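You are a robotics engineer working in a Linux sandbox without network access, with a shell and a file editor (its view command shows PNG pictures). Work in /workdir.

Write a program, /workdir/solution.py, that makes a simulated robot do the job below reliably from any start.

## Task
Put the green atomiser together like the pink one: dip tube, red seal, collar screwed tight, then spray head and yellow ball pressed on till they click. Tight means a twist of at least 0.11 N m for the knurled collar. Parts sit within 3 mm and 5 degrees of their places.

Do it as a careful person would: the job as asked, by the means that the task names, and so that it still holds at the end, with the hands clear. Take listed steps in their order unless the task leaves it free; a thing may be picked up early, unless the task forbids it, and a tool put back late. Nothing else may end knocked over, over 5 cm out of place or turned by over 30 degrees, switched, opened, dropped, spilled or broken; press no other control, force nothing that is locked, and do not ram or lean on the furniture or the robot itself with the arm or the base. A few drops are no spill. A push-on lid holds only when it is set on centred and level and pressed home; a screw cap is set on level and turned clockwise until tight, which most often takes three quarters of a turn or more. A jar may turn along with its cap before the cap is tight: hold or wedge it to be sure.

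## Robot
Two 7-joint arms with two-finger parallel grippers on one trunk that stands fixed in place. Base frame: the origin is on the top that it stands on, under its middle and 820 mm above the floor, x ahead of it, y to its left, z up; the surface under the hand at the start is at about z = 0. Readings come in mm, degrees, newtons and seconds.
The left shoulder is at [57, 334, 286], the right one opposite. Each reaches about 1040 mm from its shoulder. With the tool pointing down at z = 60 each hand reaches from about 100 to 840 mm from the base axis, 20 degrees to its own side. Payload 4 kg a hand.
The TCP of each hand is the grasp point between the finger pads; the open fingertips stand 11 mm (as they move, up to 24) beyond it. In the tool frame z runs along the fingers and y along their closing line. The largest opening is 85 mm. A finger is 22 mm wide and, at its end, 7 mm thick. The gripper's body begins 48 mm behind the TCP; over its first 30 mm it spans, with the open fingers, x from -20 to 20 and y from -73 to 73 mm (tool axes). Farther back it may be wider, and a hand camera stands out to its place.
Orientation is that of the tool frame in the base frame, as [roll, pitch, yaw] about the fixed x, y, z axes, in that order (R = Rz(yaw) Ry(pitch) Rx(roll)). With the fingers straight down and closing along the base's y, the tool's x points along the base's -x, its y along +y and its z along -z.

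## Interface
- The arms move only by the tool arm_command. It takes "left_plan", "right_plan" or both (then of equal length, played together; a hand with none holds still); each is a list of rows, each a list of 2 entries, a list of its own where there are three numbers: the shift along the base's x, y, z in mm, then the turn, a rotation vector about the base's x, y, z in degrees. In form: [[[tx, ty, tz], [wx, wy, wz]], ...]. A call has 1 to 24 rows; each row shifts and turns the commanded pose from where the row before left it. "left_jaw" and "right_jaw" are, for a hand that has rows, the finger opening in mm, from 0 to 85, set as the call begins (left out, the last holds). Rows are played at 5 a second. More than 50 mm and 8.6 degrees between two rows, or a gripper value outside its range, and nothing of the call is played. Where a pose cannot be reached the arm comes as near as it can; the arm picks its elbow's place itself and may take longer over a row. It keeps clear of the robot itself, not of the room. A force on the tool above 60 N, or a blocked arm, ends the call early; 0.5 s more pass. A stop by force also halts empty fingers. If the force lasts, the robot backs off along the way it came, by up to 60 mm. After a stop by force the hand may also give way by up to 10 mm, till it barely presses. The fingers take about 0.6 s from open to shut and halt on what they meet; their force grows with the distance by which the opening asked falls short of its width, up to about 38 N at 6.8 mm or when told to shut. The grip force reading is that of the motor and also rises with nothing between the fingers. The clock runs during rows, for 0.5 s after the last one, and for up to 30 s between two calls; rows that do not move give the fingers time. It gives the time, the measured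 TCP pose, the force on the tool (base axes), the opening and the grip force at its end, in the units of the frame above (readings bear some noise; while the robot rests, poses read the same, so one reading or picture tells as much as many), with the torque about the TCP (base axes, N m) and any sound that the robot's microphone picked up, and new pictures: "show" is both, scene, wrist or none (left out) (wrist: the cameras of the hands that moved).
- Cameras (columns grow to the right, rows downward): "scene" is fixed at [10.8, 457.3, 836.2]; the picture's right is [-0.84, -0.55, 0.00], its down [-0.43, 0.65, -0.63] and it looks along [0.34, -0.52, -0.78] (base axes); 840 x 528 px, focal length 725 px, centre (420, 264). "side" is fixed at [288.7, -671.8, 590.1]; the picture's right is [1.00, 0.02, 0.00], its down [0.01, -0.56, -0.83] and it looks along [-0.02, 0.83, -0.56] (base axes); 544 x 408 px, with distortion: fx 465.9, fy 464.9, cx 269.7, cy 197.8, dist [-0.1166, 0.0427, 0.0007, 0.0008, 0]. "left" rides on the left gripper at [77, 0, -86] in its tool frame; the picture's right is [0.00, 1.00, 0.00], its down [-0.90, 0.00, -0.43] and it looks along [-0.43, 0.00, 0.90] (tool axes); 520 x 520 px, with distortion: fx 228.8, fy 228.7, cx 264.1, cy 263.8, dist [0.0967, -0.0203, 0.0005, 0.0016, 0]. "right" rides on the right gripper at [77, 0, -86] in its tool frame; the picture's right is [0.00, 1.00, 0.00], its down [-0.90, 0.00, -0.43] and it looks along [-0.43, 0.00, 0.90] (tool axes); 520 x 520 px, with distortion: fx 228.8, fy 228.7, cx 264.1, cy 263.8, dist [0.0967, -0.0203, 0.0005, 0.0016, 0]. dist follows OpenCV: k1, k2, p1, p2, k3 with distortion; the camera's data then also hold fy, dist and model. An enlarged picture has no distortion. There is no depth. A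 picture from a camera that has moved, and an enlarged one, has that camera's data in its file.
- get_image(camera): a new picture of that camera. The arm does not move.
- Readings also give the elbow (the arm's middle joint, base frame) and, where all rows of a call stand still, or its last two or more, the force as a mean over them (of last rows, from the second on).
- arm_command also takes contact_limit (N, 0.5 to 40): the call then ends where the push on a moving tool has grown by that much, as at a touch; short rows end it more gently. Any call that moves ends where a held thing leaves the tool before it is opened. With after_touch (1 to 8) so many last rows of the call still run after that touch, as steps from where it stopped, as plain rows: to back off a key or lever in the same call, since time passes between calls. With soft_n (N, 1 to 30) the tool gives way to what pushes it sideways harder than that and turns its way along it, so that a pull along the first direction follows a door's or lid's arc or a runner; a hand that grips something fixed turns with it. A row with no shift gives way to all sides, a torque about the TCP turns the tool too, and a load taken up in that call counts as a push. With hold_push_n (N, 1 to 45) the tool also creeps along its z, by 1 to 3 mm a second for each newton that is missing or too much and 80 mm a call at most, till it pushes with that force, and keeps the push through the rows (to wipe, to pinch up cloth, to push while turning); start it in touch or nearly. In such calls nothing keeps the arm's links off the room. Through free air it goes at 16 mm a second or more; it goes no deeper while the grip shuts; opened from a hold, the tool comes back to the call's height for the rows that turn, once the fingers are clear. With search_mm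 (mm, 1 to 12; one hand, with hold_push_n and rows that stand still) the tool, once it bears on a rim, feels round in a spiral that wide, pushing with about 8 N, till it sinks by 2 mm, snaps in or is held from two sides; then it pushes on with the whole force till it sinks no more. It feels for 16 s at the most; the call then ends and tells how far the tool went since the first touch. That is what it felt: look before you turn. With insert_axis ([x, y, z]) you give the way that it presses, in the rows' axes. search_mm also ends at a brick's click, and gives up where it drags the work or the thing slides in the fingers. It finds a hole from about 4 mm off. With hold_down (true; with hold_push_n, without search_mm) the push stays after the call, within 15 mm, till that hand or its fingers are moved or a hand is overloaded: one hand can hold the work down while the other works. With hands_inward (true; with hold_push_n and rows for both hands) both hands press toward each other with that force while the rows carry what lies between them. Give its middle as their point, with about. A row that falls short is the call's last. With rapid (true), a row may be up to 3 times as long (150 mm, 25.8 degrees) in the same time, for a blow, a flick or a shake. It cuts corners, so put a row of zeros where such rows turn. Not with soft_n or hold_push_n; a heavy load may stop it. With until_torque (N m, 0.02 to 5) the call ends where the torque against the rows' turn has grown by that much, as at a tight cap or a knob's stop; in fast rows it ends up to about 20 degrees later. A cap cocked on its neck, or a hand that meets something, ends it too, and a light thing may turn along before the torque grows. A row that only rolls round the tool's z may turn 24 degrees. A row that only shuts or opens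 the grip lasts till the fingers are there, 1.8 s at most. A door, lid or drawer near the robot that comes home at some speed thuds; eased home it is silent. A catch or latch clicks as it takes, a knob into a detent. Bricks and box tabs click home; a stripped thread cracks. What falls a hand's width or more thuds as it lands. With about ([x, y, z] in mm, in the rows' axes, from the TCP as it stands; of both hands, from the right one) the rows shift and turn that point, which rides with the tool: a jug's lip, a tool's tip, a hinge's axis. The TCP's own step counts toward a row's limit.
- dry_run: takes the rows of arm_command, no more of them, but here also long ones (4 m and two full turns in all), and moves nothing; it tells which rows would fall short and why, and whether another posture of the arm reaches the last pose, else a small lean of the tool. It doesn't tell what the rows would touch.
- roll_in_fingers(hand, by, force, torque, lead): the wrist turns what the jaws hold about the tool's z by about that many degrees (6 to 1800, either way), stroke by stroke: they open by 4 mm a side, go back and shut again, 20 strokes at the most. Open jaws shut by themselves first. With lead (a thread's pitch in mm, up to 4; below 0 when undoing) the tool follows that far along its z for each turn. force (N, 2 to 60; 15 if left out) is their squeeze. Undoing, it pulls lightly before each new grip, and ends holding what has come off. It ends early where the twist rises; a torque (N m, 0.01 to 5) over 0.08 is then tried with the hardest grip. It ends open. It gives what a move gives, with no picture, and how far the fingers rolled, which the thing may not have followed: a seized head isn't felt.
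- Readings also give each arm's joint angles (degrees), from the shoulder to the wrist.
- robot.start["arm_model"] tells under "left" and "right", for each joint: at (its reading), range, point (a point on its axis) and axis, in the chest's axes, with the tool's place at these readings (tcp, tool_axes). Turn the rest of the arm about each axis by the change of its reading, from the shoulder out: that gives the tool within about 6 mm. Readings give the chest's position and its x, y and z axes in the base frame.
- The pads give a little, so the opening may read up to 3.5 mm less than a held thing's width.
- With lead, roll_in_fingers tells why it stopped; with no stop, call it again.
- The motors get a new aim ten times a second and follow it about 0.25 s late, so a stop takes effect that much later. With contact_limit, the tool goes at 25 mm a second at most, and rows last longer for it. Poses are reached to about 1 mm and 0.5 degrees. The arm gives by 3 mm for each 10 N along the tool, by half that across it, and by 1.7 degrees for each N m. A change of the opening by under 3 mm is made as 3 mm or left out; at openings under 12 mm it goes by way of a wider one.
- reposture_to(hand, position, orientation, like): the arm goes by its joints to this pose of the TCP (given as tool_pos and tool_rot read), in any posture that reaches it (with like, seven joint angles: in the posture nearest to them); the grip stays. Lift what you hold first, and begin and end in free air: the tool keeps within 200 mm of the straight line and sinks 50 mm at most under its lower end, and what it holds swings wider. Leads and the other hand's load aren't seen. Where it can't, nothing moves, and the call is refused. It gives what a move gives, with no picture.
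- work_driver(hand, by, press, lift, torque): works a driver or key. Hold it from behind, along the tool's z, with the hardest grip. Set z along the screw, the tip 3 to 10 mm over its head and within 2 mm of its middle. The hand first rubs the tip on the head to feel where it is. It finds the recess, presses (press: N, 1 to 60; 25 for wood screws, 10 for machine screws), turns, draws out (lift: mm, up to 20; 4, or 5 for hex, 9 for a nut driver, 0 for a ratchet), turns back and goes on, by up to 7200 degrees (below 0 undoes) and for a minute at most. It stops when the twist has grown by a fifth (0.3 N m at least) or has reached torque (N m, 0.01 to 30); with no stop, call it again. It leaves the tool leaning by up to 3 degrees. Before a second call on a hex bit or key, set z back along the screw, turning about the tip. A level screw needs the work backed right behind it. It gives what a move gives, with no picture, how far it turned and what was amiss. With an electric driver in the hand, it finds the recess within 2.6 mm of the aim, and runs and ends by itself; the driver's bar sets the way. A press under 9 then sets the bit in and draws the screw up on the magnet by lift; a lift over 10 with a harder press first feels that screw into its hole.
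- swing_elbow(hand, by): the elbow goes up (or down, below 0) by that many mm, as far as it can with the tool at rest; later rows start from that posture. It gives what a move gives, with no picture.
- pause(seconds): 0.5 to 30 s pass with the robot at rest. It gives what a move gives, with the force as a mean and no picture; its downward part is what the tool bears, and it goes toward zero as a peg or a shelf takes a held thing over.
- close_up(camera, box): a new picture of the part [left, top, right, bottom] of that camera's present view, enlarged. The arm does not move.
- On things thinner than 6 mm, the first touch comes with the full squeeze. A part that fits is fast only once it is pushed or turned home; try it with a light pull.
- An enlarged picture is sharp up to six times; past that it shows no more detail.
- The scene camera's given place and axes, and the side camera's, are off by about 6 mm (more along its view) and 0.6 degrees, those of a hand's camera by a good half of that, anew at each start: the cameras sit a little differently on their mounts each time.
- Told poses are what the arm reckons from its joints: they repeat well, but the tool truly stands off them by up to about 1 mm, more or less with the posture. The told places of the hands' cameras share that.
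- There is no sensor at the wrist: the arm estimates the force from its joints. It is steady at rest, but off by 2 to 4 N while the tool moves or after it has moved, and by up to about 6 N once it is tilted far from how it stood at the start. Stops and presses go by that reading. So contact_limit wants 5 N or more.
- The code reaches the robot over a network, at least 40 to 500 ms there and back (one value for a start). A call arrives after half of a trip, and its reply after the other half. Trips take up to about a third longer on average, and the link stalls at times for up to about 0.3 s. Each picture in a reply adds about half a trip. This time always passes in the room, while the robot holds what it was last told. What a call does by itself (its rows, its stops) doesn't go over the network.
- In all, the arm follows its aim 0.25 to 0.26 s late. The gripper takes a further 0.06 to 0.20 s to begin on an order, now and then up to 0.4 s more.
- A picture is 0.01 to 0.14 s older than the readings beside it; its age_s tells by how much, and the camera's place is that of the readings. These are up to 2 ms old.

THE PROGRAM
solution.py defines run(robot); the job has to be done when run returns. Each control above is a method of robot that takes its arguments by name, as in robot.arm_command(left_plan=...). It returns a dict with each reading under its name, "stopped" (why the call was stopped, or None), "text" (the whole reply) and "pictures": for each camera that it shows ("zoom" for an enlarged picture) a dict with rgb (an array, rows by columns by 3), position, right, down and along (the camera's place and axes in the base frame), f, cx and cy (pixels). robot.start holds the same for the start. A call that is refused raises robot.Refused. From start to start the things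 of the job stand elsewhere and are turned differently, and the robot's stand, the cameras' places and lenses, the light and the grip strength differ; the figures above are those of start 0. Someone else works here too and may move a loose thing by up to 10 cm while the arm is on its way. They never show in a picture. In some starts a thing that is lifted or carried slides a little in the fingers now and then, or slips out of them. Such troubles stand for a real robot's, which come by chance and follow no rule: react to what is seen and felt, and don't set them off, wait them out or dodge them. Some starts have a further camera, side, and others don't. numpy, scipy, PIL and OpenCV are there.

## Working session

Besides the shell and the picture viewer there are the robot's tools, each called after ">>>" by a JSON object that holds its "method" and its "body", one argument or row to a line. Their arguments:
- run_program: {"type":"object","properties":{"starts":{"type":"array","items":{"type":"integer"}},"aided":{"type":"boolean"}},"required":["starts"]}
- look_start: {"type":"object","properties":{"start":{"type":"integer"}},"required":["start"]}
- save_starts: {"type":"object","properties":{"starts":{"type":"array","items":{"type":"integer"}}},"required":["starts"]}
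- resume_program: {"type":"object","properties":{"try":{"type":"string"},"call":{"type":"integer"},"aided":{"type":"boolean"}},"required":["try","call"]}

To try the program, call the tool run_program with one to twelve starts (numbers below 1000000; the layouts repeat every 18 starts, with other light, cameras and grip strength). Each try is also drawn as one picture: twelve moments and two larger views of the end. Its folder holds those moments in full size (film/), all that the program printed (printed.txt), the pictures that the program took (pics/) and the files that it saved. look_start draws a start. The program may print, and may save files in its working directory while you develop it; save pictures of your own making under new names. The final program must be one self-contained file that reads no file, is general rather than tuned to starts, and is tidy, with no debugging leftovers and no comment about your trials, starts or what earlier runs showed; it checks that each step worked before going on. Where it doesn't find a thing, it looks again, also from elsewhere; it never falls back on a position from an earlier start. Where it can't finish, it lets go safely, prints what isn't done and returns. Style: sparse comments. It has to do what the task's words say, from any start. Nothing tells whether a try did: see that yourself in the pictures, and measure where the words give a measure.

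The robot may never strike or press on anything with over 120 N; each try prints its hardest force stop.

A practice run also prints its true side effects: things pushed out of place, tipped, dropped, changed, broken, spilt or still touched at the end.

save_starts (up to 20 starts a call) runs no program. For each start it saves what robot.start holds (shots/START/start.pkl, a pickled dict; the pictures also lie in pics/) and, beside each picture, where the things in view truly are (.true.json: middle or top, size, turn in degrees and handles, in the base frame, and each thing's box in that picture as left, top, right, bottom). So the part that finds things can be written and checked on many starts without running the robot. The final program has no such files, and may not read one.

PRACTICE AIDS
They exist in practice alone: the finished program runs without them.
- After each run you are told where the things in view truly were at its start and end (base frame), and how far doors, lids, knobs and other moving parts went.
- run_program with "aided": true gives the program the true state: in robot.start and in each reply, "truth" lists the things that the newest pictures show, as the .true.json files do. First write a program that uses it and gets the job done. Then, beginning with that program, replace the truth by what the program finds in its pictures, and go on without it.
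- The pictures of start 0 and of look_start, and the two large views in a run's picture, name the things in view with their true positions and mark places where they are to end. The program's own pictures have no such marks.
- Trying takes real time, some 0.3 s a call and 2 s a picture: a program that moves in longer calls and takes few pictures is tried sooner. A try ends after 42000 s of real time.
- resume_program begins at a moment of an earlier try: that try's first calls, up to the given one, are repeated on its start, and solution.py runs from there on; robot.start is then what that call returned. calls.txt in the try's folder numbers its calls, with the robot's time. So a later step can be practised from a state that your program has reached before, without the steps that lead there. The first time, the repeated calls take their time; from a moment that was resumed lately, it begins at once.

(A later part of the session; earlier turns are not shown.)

>>> {"method": "resume_program", "body": {
  "try": "007_start8",
  "call": 134,
  "aided": true
}}

```text
start 8: the program ran to its end; ended at 275 s after 64 calls; force stops 0; side effects: atomiser collar is still touched; picture: runs/011_start8/film.png
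truly, at the start (base frame, mm): dip tube middle [333.0, 169.0, 56.0], turned -89.0 degrees; neck seal middle [307.0, 243.0, 26.0], turned -89.0 degrees; knurled collar middle [222.0, 217.0, 21.0], turned -89.0 degrees; spray head middle [273.0, -137.0, 26.0], turned -89.0 degrees; squeeze ball middle [230.0, -212.0, 36.0], turned -89.0 degrees; wax warmer plug middle [630.0, 209.0, 260.0], turned -89.0 degrees; make-up lamp switch middle [635.0, -80.0, 375.0], turned to 50.0 degrees (shut 0.0, open 50.0); nail lamp button middle [524.0, -118.0, 109.0], slid to -0.0 (shut 0.0, open 3.0); toothbrush charger plug middle [638.0, -190.0, 260.0], turned -89.0 degrees; nail lamp plug middle [634.0, 10.0, 260.0], turned -89.0 degrees; roller heater lid middle [494.0, 372.0, 102.0], turned to -0.0 degrees (shut 0.0, open 95.0); wax heat dial middle [401.0, 145.0, 40.0], turned to 0.0 degrees (shut 0.0, open 140.0); finished pink atomiser middle [335.0, -206.0, 92.0], turned -89.0 degrees; green atomiser bottle middle [282.0, -52.0, 49.0], turned -89.0 degrees; wax warmer middle [489.0, 147.0, 38.0], turned -89.0 degrees; roller heater switch middle [425.0, 296.0, 28.0], turned to -0.0 degrees (shut 0.0, open 50.0)
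truly, at the end (base frame, mm): dip tube middle [282.0, -53.0, 72.0], turned -91.0 degrees; knurled collar middle [282.0, -52.0, 86.0], turned -112.0 degrees; spray head middle [273.0, -137.0, 26.0], turned -89.0 degrees; squeeze ball middle [230.0, -212.0, 36.0], turned -89.0 degrees; green atomiser bottle middle [282.0, -52.0, 49.0], turned -92.0 degrees; atomiser work board middle [276.0, 18.0, 35.0], turned -89.0 degrees; finished pink atomiser middle [335.0, -206.0, 92.0], turned -89.0 degrees; wax heat dial middle [401.0, 145.0, 40.0], turned to 0.0 degrees (shut 0.0, open 140.0); nail lamp button middle [524.0, -118.0, 109.0], slid to -0.0 (shut 0.0, open 3.0); nail lamp middle [503.0, -63.0, 53.0], turned -89.0 degrees; ultrasonic cleaner lid middle [471.0, 617.0, 99.0], turned to -0.0 degrees (shut 0.0, open 100.0); wax warmer middle [489.0, 147.0, 38.0], turned -89.0 degrees; hair dryer switch middle [321.0, 417.0, 48.0], turned to -0.0 degrees (shut 0.0, open 50.0); hot roller middle [327.0, 474.0, 30.0], turned 91.0 degrees; roller heater lid middle [494.0, 372.0, 102.0], turned to -0.0 degrees (shut 0.0, open 95.0); cleaner start button middle [400.0, 565.0, 25.0], slid to -0.0 (shut 0.0, open 3.0)
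truly, parts that move: make-up lamp switch turns from 0 (shut) to 50 (open) degrees: 50 at the start, 50 to 50 on the way, 50 at the end; nail lamp button slides from 0 (shut) to 3 (open) mm: -0 at the start, -0 to -0 on the way, -0 at the end; roller heater lid turns from 0 (shut) to 95 (open) degrees: -0 at the start, -0 to -0 on the way, -0 at the end; wax heat dial turns from 0 (shut) to 140 (open) degrees: 0 at the start, 0 to 0 on the way, 0 at the end; roller heater switch turns from 0 (shut) to 50 (open) degrees: -0 at the start, -0 to -0 on the way, -0 at the end; ultrasonic cleaner lid turns from 0 (shut) to 100 (open) degrees: -0 at the start, -0 to -0 on the way, -0 at the end; hair dryer switch turns from 0 (shut) to 50 (open) degrees: -0 at the start, -0 to -0 on the way, -0 at the end; cleaner start button slides from 0 (shut) to 3 (open) mm: -0 at the start, -0 to -0 on the way, -0 at the end
149.2 r  {'hold_push_n': 6} [283.2, -52.0, 110.7] [-179.9, -0.1, -149.9] F [-1.7, -1.3, 5.1] Tz 0.06 gap 29.9 38.7  
152.8 r  {'hold_push_n': 6} [282.9, -52.3, 110.0] [180.0, -0.2, 90.0] F [-1.2, -1.7, 6.8] Tz -0.01 gap 29.9 38.9  
154.2 r  {'right_jaw': 40.0} [282.8, -52.3, 109.9] [180.0, -0.2, 90.0] F [-0.5, -0.5, 1.9] Tz 0.01 gap 40.1 0.1  
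156.1 r   [282.6, -51.7, 107.5] [180.0, -0.1, -179.9] F [1.8, -0.1, 0.9] Tz 0.03 gap 40.1 0.0  
220.1 r roll_in_fingers {'by': 910, 'force': 20, 'torque': 0.2, 'lead': 2} [283.0, -51.7, 104.3] [-179.9, 0.6, -10.3] F [-0.5, -2.3, 0.0] Tz -0.05 gap 44.9 0.1  ['fingers rolled: 910.0', 'strokes: 6']
222.3 r   [283.4, -51.8, 103.8] [179.9, 0.6, 109.8] F [1.8, -1.2, 0.7] Tz -0.05 gap 44.9 0.1  
224.0 r  {'right_jaw': 0.0} [282.9, -51.9, 103.8] [179.9, 0.6, 109.7] F [1.6, -1.4, 0.5] Tz -0.02 gap 29.9 38.4  
4 105.4 103.8 -0.1 [None, None] []
8 101.6 103.6 0.02 [-48.0, -92.0] []
12 97.7 103.6 -0.01 [None, None] []
16 93.5 103.6 0.03 [-56.0, -92.0] []
20 89.6 103.6 -0.02 [None, None] []
24 85.5 103.6 -0.06 [-64.0, -92.0] []
28 81.8 103.5 -0.09 [None, None] []
32 77.5 103.5 -0.09 [-72.0, -92.0] []
36 73.6 103.5 -0.01 [None, None] []
40 69.5 103.5 0.02 [-80.0, -92.0] []
44 65.5 103.5 0.04 [None, None] []
48 61.8 103.5 0.02 [-88.0, -92.0] []
52 57.8 103.4 -0.07 [None, None] []
56 53.9 103.4 0.01 [-95.0, -92.0] []
60 50.0 103.4 0.02 [None, None] []
64 45.8 103.4 0.21 [-101.0, -92.0] []
68 41.9 103.4 0.16 [None, None] []
72 37.7 103.4 0.07 [-101.0, -92.0] []
76 34.2 103.4 0.26 [None, None] []
80 30.1 103.4 0.41 [-104.0, -92.0] []
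84 26.4 103.4 0.49 [None, None] []
88 22.5 103.4 0.42 [-109.0, -92.0] []
92 18.0 103.4 0.27 [None, None] []
96 14.3 103.4 0.34 [-109.0, -92.0] []
100 10.2 103.4 0.25 [None, None] []
104 6.2 103.4 0.23 [-110.0, -92.0] []
108 1.7 103.4 0.19 [None, None] []
112 -2.2 103.4 0.1 [-110.0, -92.0] []
116 -5.7 103.4 0.39 [None, None] []
120 -9.7 103.4 0.49 [-111.0, -92.0] []
124 -13.8 103.4 0.52 [None, None] []
128 -17.8 103.4 0.44 [-111.0, -92.0] []
132 -21.9 103.4 0.43 [None, None] []
136 -26.0 103.4 0.34 [-112.0, -92.0] []
140 -29.9 103.4 0.38 [None, None] []
144 -34.4 103.4 0.22 [-112.0, -92.0] []
```

```bash
cd /workdir && ls && cat base.py && cat arm0.py
```

```text
arm0.py
base.py
dev.py
exp1.py
exp2.py
exp3.py
expc.py
fit0.py
lg.sh
lib0.py
mountR8.npy
pics
runs
sheet.py
shots
solution.py
start0
t1.py
t2.py
t3.py
t4.py
t5.py
t6.py
t7.py
t8.py
v
"""Puts the green atomiser together: dip tube, seal, collar, spray head, ball."""
from collections import namedtuple

import cv2
import numpy as np
from scipy.optimize import least_squares
from scipy.spatial.transform import Rotation

UP = np.array([0.0, 0.0, 1.0])
BOARD_Z = 12.0
NECK_Z = 86.0
RIM, SIDE = 1, 2

Fit = namedtuple("Fit", "at axis support")


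def turn(vector):
    return Rotation.from_rotvec(vector, degrees=True).as_matrix()


def pointing_down(yaw):
    return turn(UP * yaw) @ np.diag([-1.0, 1.0, -1.0])


def upright_to(axis):
    cross = np.cross(UP, axis)
    sine = np.linalg.norm(cross)
    return np.eye(3) if sine < 1e-9 else turn(cross / sine * np.degrees(np.arctan2(sine, axis[2])))


def lean(axis):
    return np.degrees(np.arccos(np.clip(axis[2], -1, 1)))


def apart(a, b):
    return float(np.hypot(a[0] - b[0], a[1] - b[1]))


class Shape:
    """A body of revolution: corners (radius, height, which of their edges show)."""

    def __init__(self, corners):
        corners = np.array(corners, float)
        self.profile, self.shows = corners[:, :2], corners[:, 2].astype(int)
        self.radius, self.height = self.profile.max(0)

    def contains(self, points):
        r, z = np.hypot(points[..., 0], points[..., 1]), points[..., 2]
        inside = np.zeros(r.shape, bool)
        for (r0, z0), (r1, z1) in zip(self.profile, np.roll(self.profile, -1, 0)):
            if z0 != z1:
                inside ^= ((z0 > z) != (z1 > z)) & (r < r0 + (z - z0) * (r1 - r0) / (z1 - z0))
        return inside

    def outline(self, eye, step):
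        """Points and tangents of the edges seen from eye, in the body's frame."""
        rows = []
        bearing, distance = np.arctan2(eye[1], eye[0]), np.hypot(eye[0], eye[1])
        for (r, z), (r1, z1), shows in zip(self.profile, np.roll(self.profile, -1, 0), self.shows):
            if shows & RIM:
                for a in np.linspace(0, 2 * np.pi, max(12, int(2 * np.pi * r / step)), endpoint=False):
                    rows.append((r * np.cos(a), r * np.sin(a), z, -np.sin(a), np.cos(a), 0))
            if shows & SIDE:
                dr, dz = r1 - r, z1 - z
                cosine = (dz * r + dr * (eye[2] - z)) / (dz * distance + 1e-9)
                if abs(cosine) >= 1:
                    continue
                count = max(1, int(np.hypot(dr, dz) / step))
                for a in (bearing + np.arccos(cosine), bearing - np.arccos(cosine)):
                    c, s = np.cos(a), np.sin(a)
                    for t in (np.arange(count) + 0.5) / count:
                        rows.append(((r + t * dr) * c, (r + t * dr) * s, z + t * dz, dr * c, dr * s, dz))
        rows = np.array(rows)
        points, tangents = rows[:, :3], rows[:, 3:]
        sight = eye - points
        sight /= np.linalg.norm(sight, axis=1, keepdims=True)
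        hidden = self.contains(points[:, None] + sight[:, None] * np.arange(0.6, 50, 0.5)[:, None]).any(1)
        tangents /= np.linalg.norm(tangents, axis=1, keepdims=True)
        return points[~hidden], tangents[~hidden]


NECK = Shape([(10.5, -9, 0), (10.5, 0, RIM), (6.95, 0, RIM), (5.45, -1.5, RIM), (5.45, -9, 0)])
TUBE = Shape([(0, 0, 0), (9.5, 0, RIM | SIDE), (9.5, 2, RIM), (6, 2, SIDE), (6, 16.5, SIDE), (5, 18, RIM),
              (3, 18, SIDE), (3, 26.3, SIDE), (2.1, 27.8, RIM), (0, 27.8, 0)])
SEAL = Shape([(6.55, 0, 0), (9.8, 0, RIM | SIDE), (9.8, 4, RIM), (6.55, 4, RIM)])
COLLAR = Shape([(6.75, 0, 0), (15.05, 0, RIM | SIDE), (15.05, 17, RIM), (6.75, 17, RIM)])
HEAD = Shape([(0, 0, 0), (9, 0, RIM | SIDE), (9, 17.5, RIM | SIDE), (7, 19.5, RIM), (3, 19.5, SIDE),
              (3, 26.4, SIDE), (2, 28, RIM), (0, 28, 0)])
BALL = Shape([(0, 0, 0), (6.8, 0, RIM | SIDE), (6.8, 11.5, 0)]
             + [(16.3 * np.cos(a), 29 + 19.5 * np.sin(a), SIDE) for a in np.radians(np.linspace(-62, 84, 24))]
             + [(0, 48.5, 0)])


class View:
    """An undistorted picture with the camera's corrected pose."""

    def __init__(self, picture, tool_at, tool_axes, mount):
        self.rgb = picture["rgb"]
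        self.focal = picture["f"]
        self.centre = np.array([picture["cx"], picture["cy"]]) - 0.5
        self.tool_at, self.tool_axes = tool_at, tool_axes
        self.told_eye = np.array(picture["position"], float)
        self.told_axes = Rotation.from_matrix(
            np.column_stack([picture["right"], picture["down"], picture["along"]])).as_matrix()
        self.tones = cv2.GaussianBlur(np.sqrt(self.rgb.astype(np.float32) + 8) * 16, (0, 0), 0.8)
        self.correct(mount)

    def correct(self, mount):
        self.eye = self.told_eye + self.tool_axes @ mount[:3]
        self.axes = turn(self.tool_axes @ mount[3:]) @ self.told_axes

    def project(self, points):
        local = (points - self.eye) @ self.axes
        return self.centre + self.focal * local[..., :2] / local[..., 2:]

    def on_plane(self, pixels, z):
        flat = (np.asarray(pixels, float) - self.centre) / self.focal
        rays = np.concatenate([flat, np.ones_like(flat[..., :1])], -1) @ self.axes.T
        return self.eye + rays * (z - self.eye[2]) / rays[..., 2:]

    def normals(self, points, tangents):
        pixels = self.project(points)
        along = self.project(points + 0.1 * tangents) - pixels
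        along /= np.linalg.norm(along, axis=-1, keepdims=True) + 1e-12
        return pixels, np.stack([-along[..., 1], along[..., 0]], -1)

    def edges(self, points, tangents, reach):
        """The strongest edge near each outline point: its pixel, normal and weight."""
        pixels, normals = self.normals(points, tangents)
        steps = np.arange(-reach - 1, reach + 1.01, 0.5)
        along = normals[:, ::-1] * [1, -1]
        tones = 0
        for shift in (-2, 0, 2):
            grid = (pixels + shift * along)[:, None] + normals[:, None] * steps[:, None]
            tones = tones + cv2.remap(self.tones, grid.astype(np.float32), None, cv2.INTER_LINEAR,
                                      borderMode=cv2.BORDER_REPLICATE) / 3
        slope = np.linalg.norm(tones[:, 2:] - tones[:, :-2], axis=2)
        before, middle, after, steps = slope[:, :-2], slope[:, 1:-1], slope[:, 2:], steps[2:-2]
        merit = np.sqrt(middle) * np.exp(-(steps / reach) ** 2) * ((middle >= after) & (middle > before))
        best = np.arange(len(pixels)), merit.argmax(1)
        bend = np.minimum(before[best] - 2 * middle[best] + after[best], -1e-6)
        offset = steps[best[1]] + 0.25 * (before[best] - after[best]) / bend
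        framed = ((pixels > 3) & (pixels < np.array(self.rgb.shape[1::-1]) - 4)).all(1)
        weight = np.clip((middle[best] - 2) / 5, 0, 1) * (merit[best] > 0) * framed
        return pixels + normals * np.where(weight > 0, offset, 0)[:, None], normals, weight

    def search(self, shape, guess, offsets, axis=UP, keep=None):
        """The offset from guess at which the picture's edges run best along the outline."""
        gx = cv2.Sobel(self.tones, cv2.CV_32F, 1, 0) / 8
        gy = cv2.Sobel(self.tones, cv2.CV_32F, 0, 1) / 8
        xx, xy, yy = (cv2.GaussianBlur((a * b).sum(2), (0, 0), 1.2) for a, b in ((gx, gx), (gx, gy), (gy, gy)))
        field = np.dstack([xx - yy, 2 * xy]) / (xx + yy + 16)[..., None]
        points, tangents = self.outline(shape, guess, axis, 1.0, keep)
        normals = self.normals(points, tangents)[1]
        wanted = np.column_stack([normals[:, 0] ** 2 - normals[:, 1] ** 2, 2 * normals[:, 0] * normals[:, 1]])
        scores = []
        for batch in np.array_split(offsets, len(offsets) // 4000 + 1):
            grid = self.project(points + batch[:, None]).astype(np.float32)
            scores.append((cv2.remap(field, grid, None, cv2.INTER_LINEAR) * wanted).sum(2).mean(1))
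        scores = np.concatenate(scores)
        return guess + offsets[scores.argmax()], float(scores.max())

    def outline(self, shape, at, axis, step, keep=None):
        frame = upright_to(axis)
        points, tangents = shape.outline((self.eye - at) @ frame, step)
        kept = slice(None) if keep is None else keep(points, points @ frame.T + at)
        return points[kept] @ frame.T + at, tangents[kept] @ frame.T

    def refine(self, shape, at, axis=UP, height=None, z_slack=0.3, lean_slack=0.1, keep=None):
        """Fits the body's pose; height and axis are expected within their slacks."""
        height = at[2] if height is None else height
        frame = upright_to(axis)
        pose = np.r_[at, 0.0, 0.0]
        for reach in (6, 4, 3, 2, 2):
            tilt = frame @ turn([pose[3], pose[4], 0])
            points, tangents = self.outline(shape, pose[:3], tilt[:, 2], 0.7, keep)
            found, normals, weight = self.edges(points, tangents, reach)
            local = (points - pose[:3]) @ tilt

            def misses(q):
                moved = local @ (frame @ turn([q[3], q[4], 0])).T + q[:3]
                return ((self.project(moved) - found) * normals).sum(1)

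            for _ in range(3):
                trust = 0.3 * weight / np.sqrt(1 + (misses(pose) * 4 / reach) ** 2)
                pose = least_squares(
                    lambda q: np.r_[trust * misses(q), (q[2] - height) / z_slack, q[3:] / lean_slack],
                    pose, method="lm", max_nfev=30).x
        support = float(np.mean((np.abs(misses(pose)) < 1.2) * weight))
        return Fit(pose[:3], (frame @ turn([pose[3], pose[4], 0]))[:, 2], support)


def grid(span, step, first=(1, 0, 0), second=(0, 1, 0)):
    ticks = np.arange(-span, span + step / 2, step)
    return (ticks[:, None, None] * np.array(first) + ticks[None, :, None] * np.array(second)).reshape(-1, 3)


def tip_reach(gap):
    """How far the fingertips stand beyond the TCP at this opening."""
    return np.sqrt(57.1 ** 2 - (gap / 2 - 4.9) ** 2) - 32.5


class Arm:
    def __init__(self, robot, side, state):
        self.robot, self.side, self.state = robot, side, state
        self.sign = 1 if side == "left" else -1
        self.shoulder = np.array([60.0, 335.0 * self.sign, 286.0])
        self.mount = np.zeros(6)
        self.lens = robot.start.get("pictures", {}).get(side) or robot.get_image(camera=side)["pictures"][side]
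        self.lens_at = (self.lens["position"] - self.at) @ self.axes
        self.lens_axes = self.axes.T @ np.column_stack([self.lens[k] for k in ("right", "down", "along")])

    def reading(self, name):
        return self.state[f"{self.side}_{name}"]

    @property
    def at(self):
        return np.array(self.reading("tool_pos"), float)

    @property
    def axes(self):
        return Rotation.from_euler("xyz", self.reading("tool_rot"), degrees=True).as_matrix()

    def call(self, control, **arguments):
        reply = getattr(self.robot, control)(**arguments)
        self.state.update(reply)
        return reply

    def play(self, rows, jaw=None, **options):
        if jaw is not None:
            options[f"{self.side}_jaw"] = float(jaw)
        plan = [[np.round(shift, 3).tolist(), np.round(spin, 3).tolist()] for shift, spin in rows]
        return self.call("arm_command", **{f"{self.side}_plan": plan}, **options)

    def move(self, at, axes=None, step=40.0, **options):
        shift = np.asarray(at, float) - self.at
        spin = np.zeros(3) if axes is None else Rotation.from_matrix(axes @ self.axes.T).as_rotvec(degrees=True)
        if np.linalg.norm(spin) < 0.7:
            spin = np.zeros(3)
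        count = int(max(1, np.ceil(np.linalg.norm(shift) / step), np.ceil(np.linalg.norm(spin) / 8)))
        for done in range(0, count, 24):
            reply = self.play([(shift / count, spin / count)] * min(24, count - done), **options)
            if reply["stopped"]:
                break
        return reply

    def lower(self, offset, goal, limit=10):
        """Brings the tool point at offset down to goal, ever slower, steering it back on line at each step."""
        while True:
            miss = goal - self.at - self.axes @ offset
            drop = -miss[2]
            if drop < 0.8:
                return True
            miss[2] = -(drop - 4 if drop > 6 else drop / 2 if drop > 3.2 else max(drop, 1.5))
            if self.move(self.at + miss, step=4, contact_limit=limit)["stopped"]:
                return False

    def rest(self, rows=2, **options):
        return self.play([(np.zeros(3), np.zeros(3))] * rows, **options)

    def travel(self, at, axes, height=205, **options):
        height = max(height, at[2])
        if self.at[2] < height - 2:
            self.move([*self.at[:2], height])
        self.move([at[0], at[1], height], axes, **options)
        if at[2] < height:
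            self.move(at, axes)

    def viewpoint(self, point, axes, distance):
        return point - axes @ (self.lens_at + distance * self.lens_axes[:, 2])

    def look(self, point, radius):
        """A close picture of what lies within radius of point."""
        local = ((point - self.at) @ self.axes - self.lens_at - self.mount[:3]) @ self.lens_axes
        flat = local[:2] / local[2]
        k1, k2 = self.lens.get("dist", np.zeros(5))[:2]
        square = flat @ flat
        centre = np.array([self.lens["cx"], self.lens["cy"]]) + self.lens["f"] * flat * (1 + k1 * square + k2 * square ** 2)
        size = np.array(self.lens["rgb"].shape[1::-1])
        half = int(np.clip(self.lens["f"] * radius / local[2], size[0] / 12 + 1, size.min() / 2))
        u, v = np.clip(centre, half, size - half).astype(int).tolist()
        reply = self.robot.close_up(camera=self.side, box=[u - half, v - half, u + half, v + half])
        return View(reply["pictures"]["zoom"], self.at, self.axes, self.mount)

    def calibrate(self, guess):
        """Looks at the bare neck from several sides to find both it and the camera's true mount."""
        views, seen = [], []
        for yaw, distance in ((-10, 220), (-10, 125), (70, 125), (150, 125), (60, 200)):
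            axes = pointing_down(self.sign * yaw)
            self.travel(self.viewpoint(guess, axes, distance), axes, height=110)
            view = self.look(guess, 30)
            at, _ = view.search(NECK, guess, grid(14, 0.3))
            fit = view.refine(NECK, at, z_slack=5)
            views.append(view)
            seen.append(view.edges(*view.outline(NECK, fit.at, UP, 1.0), 2) + (view.outline(NECK, fit.at, UP, 1.0)[0] - fit.at,))
            print('cal', fit)

        def misses(q):
            out = [q[:3] / 3, q[3:6] / 0.35, [(q[8] - NECK_Z) / 0.3]]
            for view, (found, normals, weight, points) in zip(views, seen):
                view.correct(q[:6])
                out.append(0.15 * weight * ((view.project(points + q[6:]) - found) * normals).sum(1))
            return np.concatenate(out)

        best = least_squares(misses, np.r_[np.zeros(6), guess], loss="soft_l1")
        self.mount = best.x[:6]
        print('mount', best.x, np.median(np.abs(best.fun)) / .15)
        return best.x[6:]
```

```bash
cd /workdir && cat dev.py expc.py exp1.py exp2.py exp3.py lg.sh sheet.py; ls runs shots/0 shots/0/pics
```

```text
import pickle, os
np.set_printoptions(precision=2, suppress=True, linewidth=170)
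_n = [0]
def truth(o):
    t = o['truth']; t = t['things'] if isinstance(t, dict) else t
    return {x['name']: x for x in t}
def short(o):
    if 'truth' not in o: return ''
    return '; '.join(f"{k[-6:]} {[int(c) for c in t['centre']]} y{t.get('yaw'):.0f} t{t.get('tilt')}" for k, t in truth(o).items() if k in ('dip tube', 'neck seal', 'knurled collar', 'spray head', 'squeeze ball', 'green atomiser bottle'))
_call = Arm.call
def call(self, control, **a):
    o = _call(self, control, **a); h = self.side
    extra = [l for l in o['text'].split('\n') if not l.startswith(('left_', 'right_', 't:', 'chest', 'truth', 'left joints allow', 'right joints allow', 'stopped in row'))]
    opts = {k: v for k, v in a.items() if not k.endswith('_plan') and k != 'hand'}
    print(f"{o['t']:.1f}", h[0], '' if control == 'arm_command' else control, opts or '', o[h+'_tool_pos'], o[h+'_tool_rot'], 'F', o[h+'_force'], 'Tz', o[h+'_ft_torque'][2], 'gap', o[h+'_finger_gap'], o[h+'_grip_force'], (o['stopped'] or '')[:150].replace('the force on the tool changed by as much as was asked; the commanded pose now lies on the row', 'TOUCH').split('TOUCH')[0], extra or '')
    return o
Arm.call = call
_look = Arm.look
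def look(self, point, radius):
    v = _look(self, point, radius); _n[0] += 1; v.n = _n[0]
    pickle.dump({k: x for k, x in v.__dict__.items() if k != 'tones'} | dict(gap=self.reading('finger_gap'), point=point, side=self.side), open(f'view{v.n:03d}.pkl', 'wb'))
    return v
Arm.look = look
_refine = View.refine
def refine(self, shape, at, *a, **k):
    f = _refine(self, shape, at, *a, **k)
    name = [n for n, s in globals().items() if s is shape][0]
    print(f'   fit v{getattr(self, "n", 0)} {name}', f.at, 'tool', (f.at - self.tool_at) @ self.tool_axes, f'lean {np.degrees(f.axis[:2])} sup {f.support:.2f}')
    im = getattr(self, 'im', None)
    if im is None: im = self.im = self.rgb[..., ::-1].copy()
    for u in self.project(self.outline(shape, f.at, f.axis, 1.2, k.get('keep'))[0]):
        cv2.circle(im, tuple(np.round(u * 8).astype(int).tolist()), 5, (255, 0, 0), -1, cv2.LINE_AA, 3)
    cv2.putText(im, f'{getattr(self, "n", 0)}', (5, 22), 0, .8, (255, 255, 0), 2)
    cv2.imwrite(f'fit{getattr(self, "n", 0):03d}.jpg', im)
    return f
View.refine = refine

def setup(robot):
    global tr, L, R
    state = dict(robot.start)
    L, R = Arm(robot, 'left', state), Arm(robot, 'right', state)
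    def tr(c='right'): print('   TRUTH', short(robot.get_image(camera=c)))
def locate(arm, shape, guess, axes, dist=140, height=170):
    arm.travel(arm.viewpoint(guess + [0, 0, shape.height / 2], axes, dist), axes, height)
    v = arm.look(guess + [0, 0, shape.height / 2], 32)
    at, s = v.search(shape, guess, grid(6, .25))
    v.refine(shape, at, z_slack=5, lean_slack=5)
    return v.refine(shape, at).at
def pick(arm, shape, at, axes, tip, width, jaw=0):
    g = np.array([at[0], at[1], at[2] + tip + tip_reach(width)])
    arm.move(g + [0, 0, max(shape.height - tip + 5, 10)], axes, **{'jaw': width + 14})
    arm.lower(np.zeros(3), g)
    arm.rest(1, jaw=jaw); arm.rest(2)
    return (at - arm.at) @ arm.axes
def held(arm, shape, off):
    p = arm.at + arm.axes @ off
    v = arm.look(p + [0, 0, shape.height / 2 - 8], 36)
    at, s = v.search(shape, p, grid(4, .25, arm.axes[:, 0], arm.axes[:, 2]))
    f = v.refine(shape, at, z_slack=3, lean_slack=3)
    return (f.at - arm.at) @ arm.axes

def run(robot):
    setup(robot)
    T = {k: np.array(t['centre'], float) for k, t in truth(robot.start).items()}
    R.move([350, -520, 320], pointing_down(0))
    neckL = L.calibrate(T['green atomiser bottle'] + [0, 0, 37])
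    L.travel(np.array([350, 520, 320.]), pointing_down(0), 300)
    R.move([300, -50, 300], pointing_down(0))
    neck = R.calibrate(T['green atomiser bottle'] + [0, 0, 37])
    A = pointing_down(30)
    at = locate(R, TUBE, np.r_[T['dip tube'][:2], 70], A)
    off = pick(R, TUBE, at, A, 4, 12); print('off', off)
    R.move(R.at + [0, 0, 62], step=10)
    goal = neck - A @ off
    R.travel(goal + [0, 0, 64], A, 195)
    o = robot.get_image(camera='scene')
    R.lower(off, neck + [0, 0, 56]); R.lower(off, neck + [0, 0, 10]); R.lower(off, neck + [0, 0, -2])
    R.rest(2, jaw=26)
    R.move(R.at + [0, 0, 40])
    top = locate(R, TUBE, neck, A, height=130)
    at = locate(R, SEAL, np.r_[T['neck seal'][:2], 24], A)
    off = pick(R, SEAL, at, A, -1.8, 20); print('off', off)
    R.move(R.at + [0, 0, 20], step=10)
    goal = top + [0, 0, 2] - A @ off
    R.travel(goal + [0, 0, 32], A, 170)
    off = held(R, SEAL, off)
    R.lower(off, top + [0, 0, 19]); R.lower(off, top + [0, 0, 14]); R.lower(off, top + [0, 0, 0])
    R.rest(3); held(R, SEAL, off); tr()
    R.rest(2, jaw=32)
    R.move(R.at + [0, 0, 40]); tr()
    locate(R, SEAL, top + [0, 0, 2], A, height=130)
    top = locate(R, TUBE, neck, A, height=130)
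    at = locate(R, COLLAR, np.r_[T['knurled collar'][:2], 12], A)
    off = pick(R, COLLAR, at, A, 3, 30); print('off', off)
    R.move(R.at + [0, 0, 25], step=10)
    goal = neck - A @ off
    R.travel(goal + [0, 0, 35], A, 170)
    off = held(R, COLLAR, off)
    R.lower(off, (neck + top) / 2 + [0, 0, 4]); R.lower(off, (neck + top) / 2 + [0, 0, -1]); R.lower(off, (neck + top) / 2 + [0, 0, -12])
    R.rest(3); held(R, COLLAR, off); tr()
    print('STATE', dict(mR=R.mount.tolist(), mL=L.mount.tolist(), neck=neck.tolist(), neckL=neckL.tolist(), off=off.tolist()))

def run(robot):
    state = dict(robot.start)
    Arm.call = _call
    L, R = Arm(robot, 'left', state), Arm(robot, 'right', state)
    A = pointing_down(30)
    R.move([283, -52, 200], A)
    aim = R.at.copy()
    rng = np.random.default_rng(0)
    def go(rows, **k):
        R.play([(np.array(r, float), np.zeros(3)) for r in rows], **k); aim[:] += np.sum(rows, 0)
        return R.at - aim
    def rep(name, out): print(name, ' '.join(str(np.round(x, 1).tolist()).replace(' ', '') for x in out), 'mean', np.mean(out, 0), 'sd', np.std(out, 0))
    rep('down2', [go([[0, 0, -2]]) for i in range(14)])
    rep('up5', [go([[0, 0, 5]]) for i in range(10)])
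    rep('down1.2', [go([[0, 0, -1.2]]) for i in range(14)])
    rep('down0.4', [go([[0, 0, -0.4]]) for i in range(12)])
    rep('bounce', [go([[0, 0, 4], [0, 0, -4]]) for i in range(10)])
    rep('push rows', [go([[0, 0, -2]], soft_n=25) for i in range(10)])
    rep('side', [go([[0.3, 0, 0]], soft_n=25) for i in range(8)])
    out = []
    for i in range(10):
        p = R.at; o = R.rest(2, hold_push_n=12); out.append(R.at - p)
        R.move(p)
    rep('creep', out)
    print(o['text'])

def run(robot):
    robot.start.update(robot.pause(seconds=0.5))
    setup(robot)
    R.rest(3, hold_push_n=6)
    o = R.play([(np.zeros(3), np.array([0, 0, -15.]))] * 8, hold_push_n=6)
    R.rest(1, jaw=40)
    o = R.play([(np.zeros(3), np.array([0, 0, 15.]))] * 6)
    o = R.call('roll_in_fingers', hand='right', by=910, force=20, torque=0.2, lead=2)
    R.play([(np.zeros(3), np.array([0, 0, 15.]))] * 8)
    R.rest(1, jaw=0)
    Arm.call = _call
    for i in range(36):
        o = R.play([(np.zeros(3), np.array([0, 0, -2.]))] * 2 + [(np.zeros(3), np.zeros(3))] * 2)
        t = truth(robot.get_image(camera='right')) if i % 2 else {}
        print(4 * i + 4, o['right_tool_rot'][2], o['right_tool_pos'][2], o['right_ft_torque'][2], [t.get(k, {}).get('yaw') for k in ('knurled collar', 'green atomiser bottle')], [l for l in o['text'].split('\n') if not l.startswith(('left', 'right', 't:', 'chest', 'truth'))])
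#!/bin/bash
sed -E 's/\["stopped in[^]]*\]//; s/stopped in row ([0-9]+) \((right|left) hand\): the force on the tool changed.*got/TOUCH\1/; s/\[-?1(79|80)\.[0-9], (-?[0-9.]+), (-?[0-9.]+)\]/y\3/; s/ \| .*//; s/, /,/g; s/  +/ /g' runs/$1*/printed.txt
import sys,glob,cv2,numpy as np
d=glob.glob(f'runs/{sys.argv[1]}*')[0]
a=sys.argv[2:]; size=400; cols=5
if a and a[0].startswith('s'): size=int(a[0][1:]); cols=max(1,1600//size); a=a[1:]
fs=[f'{d}/fit{int(n):03d}.jpg' for n in a] if a else sorted(glob.glob(d+'/fit*.jpg'))
ims=[cv2.resize(cv2.imread(f),(size,size),interpolation=cv2.INTER_AREA) for f in fs]
cols=min(cols,len(ims))
while len(ims)%cols: ims.append(np.zeros_like(ims[0]))
cv2.imwrite('v/a.png',np.vstack([np.hstack(ims[i:i+cols]) for i in range(0,len(ims),cols)]))
runs:
002_start8
003_start8
004_start8
005_start8
006_start8
007_start8
008_start8
009_start8
010_start8
011_start8

shots/0:
pics
start.pkl

shots/0/pics:
000_left.json
000_left.png
000_left.true.json
000_right.json
000_right.png
000_right.true.json
000_scene.json
000_scene.png
000_scene.true.json
000_side.json
000_side.png
000_side.true.json
```

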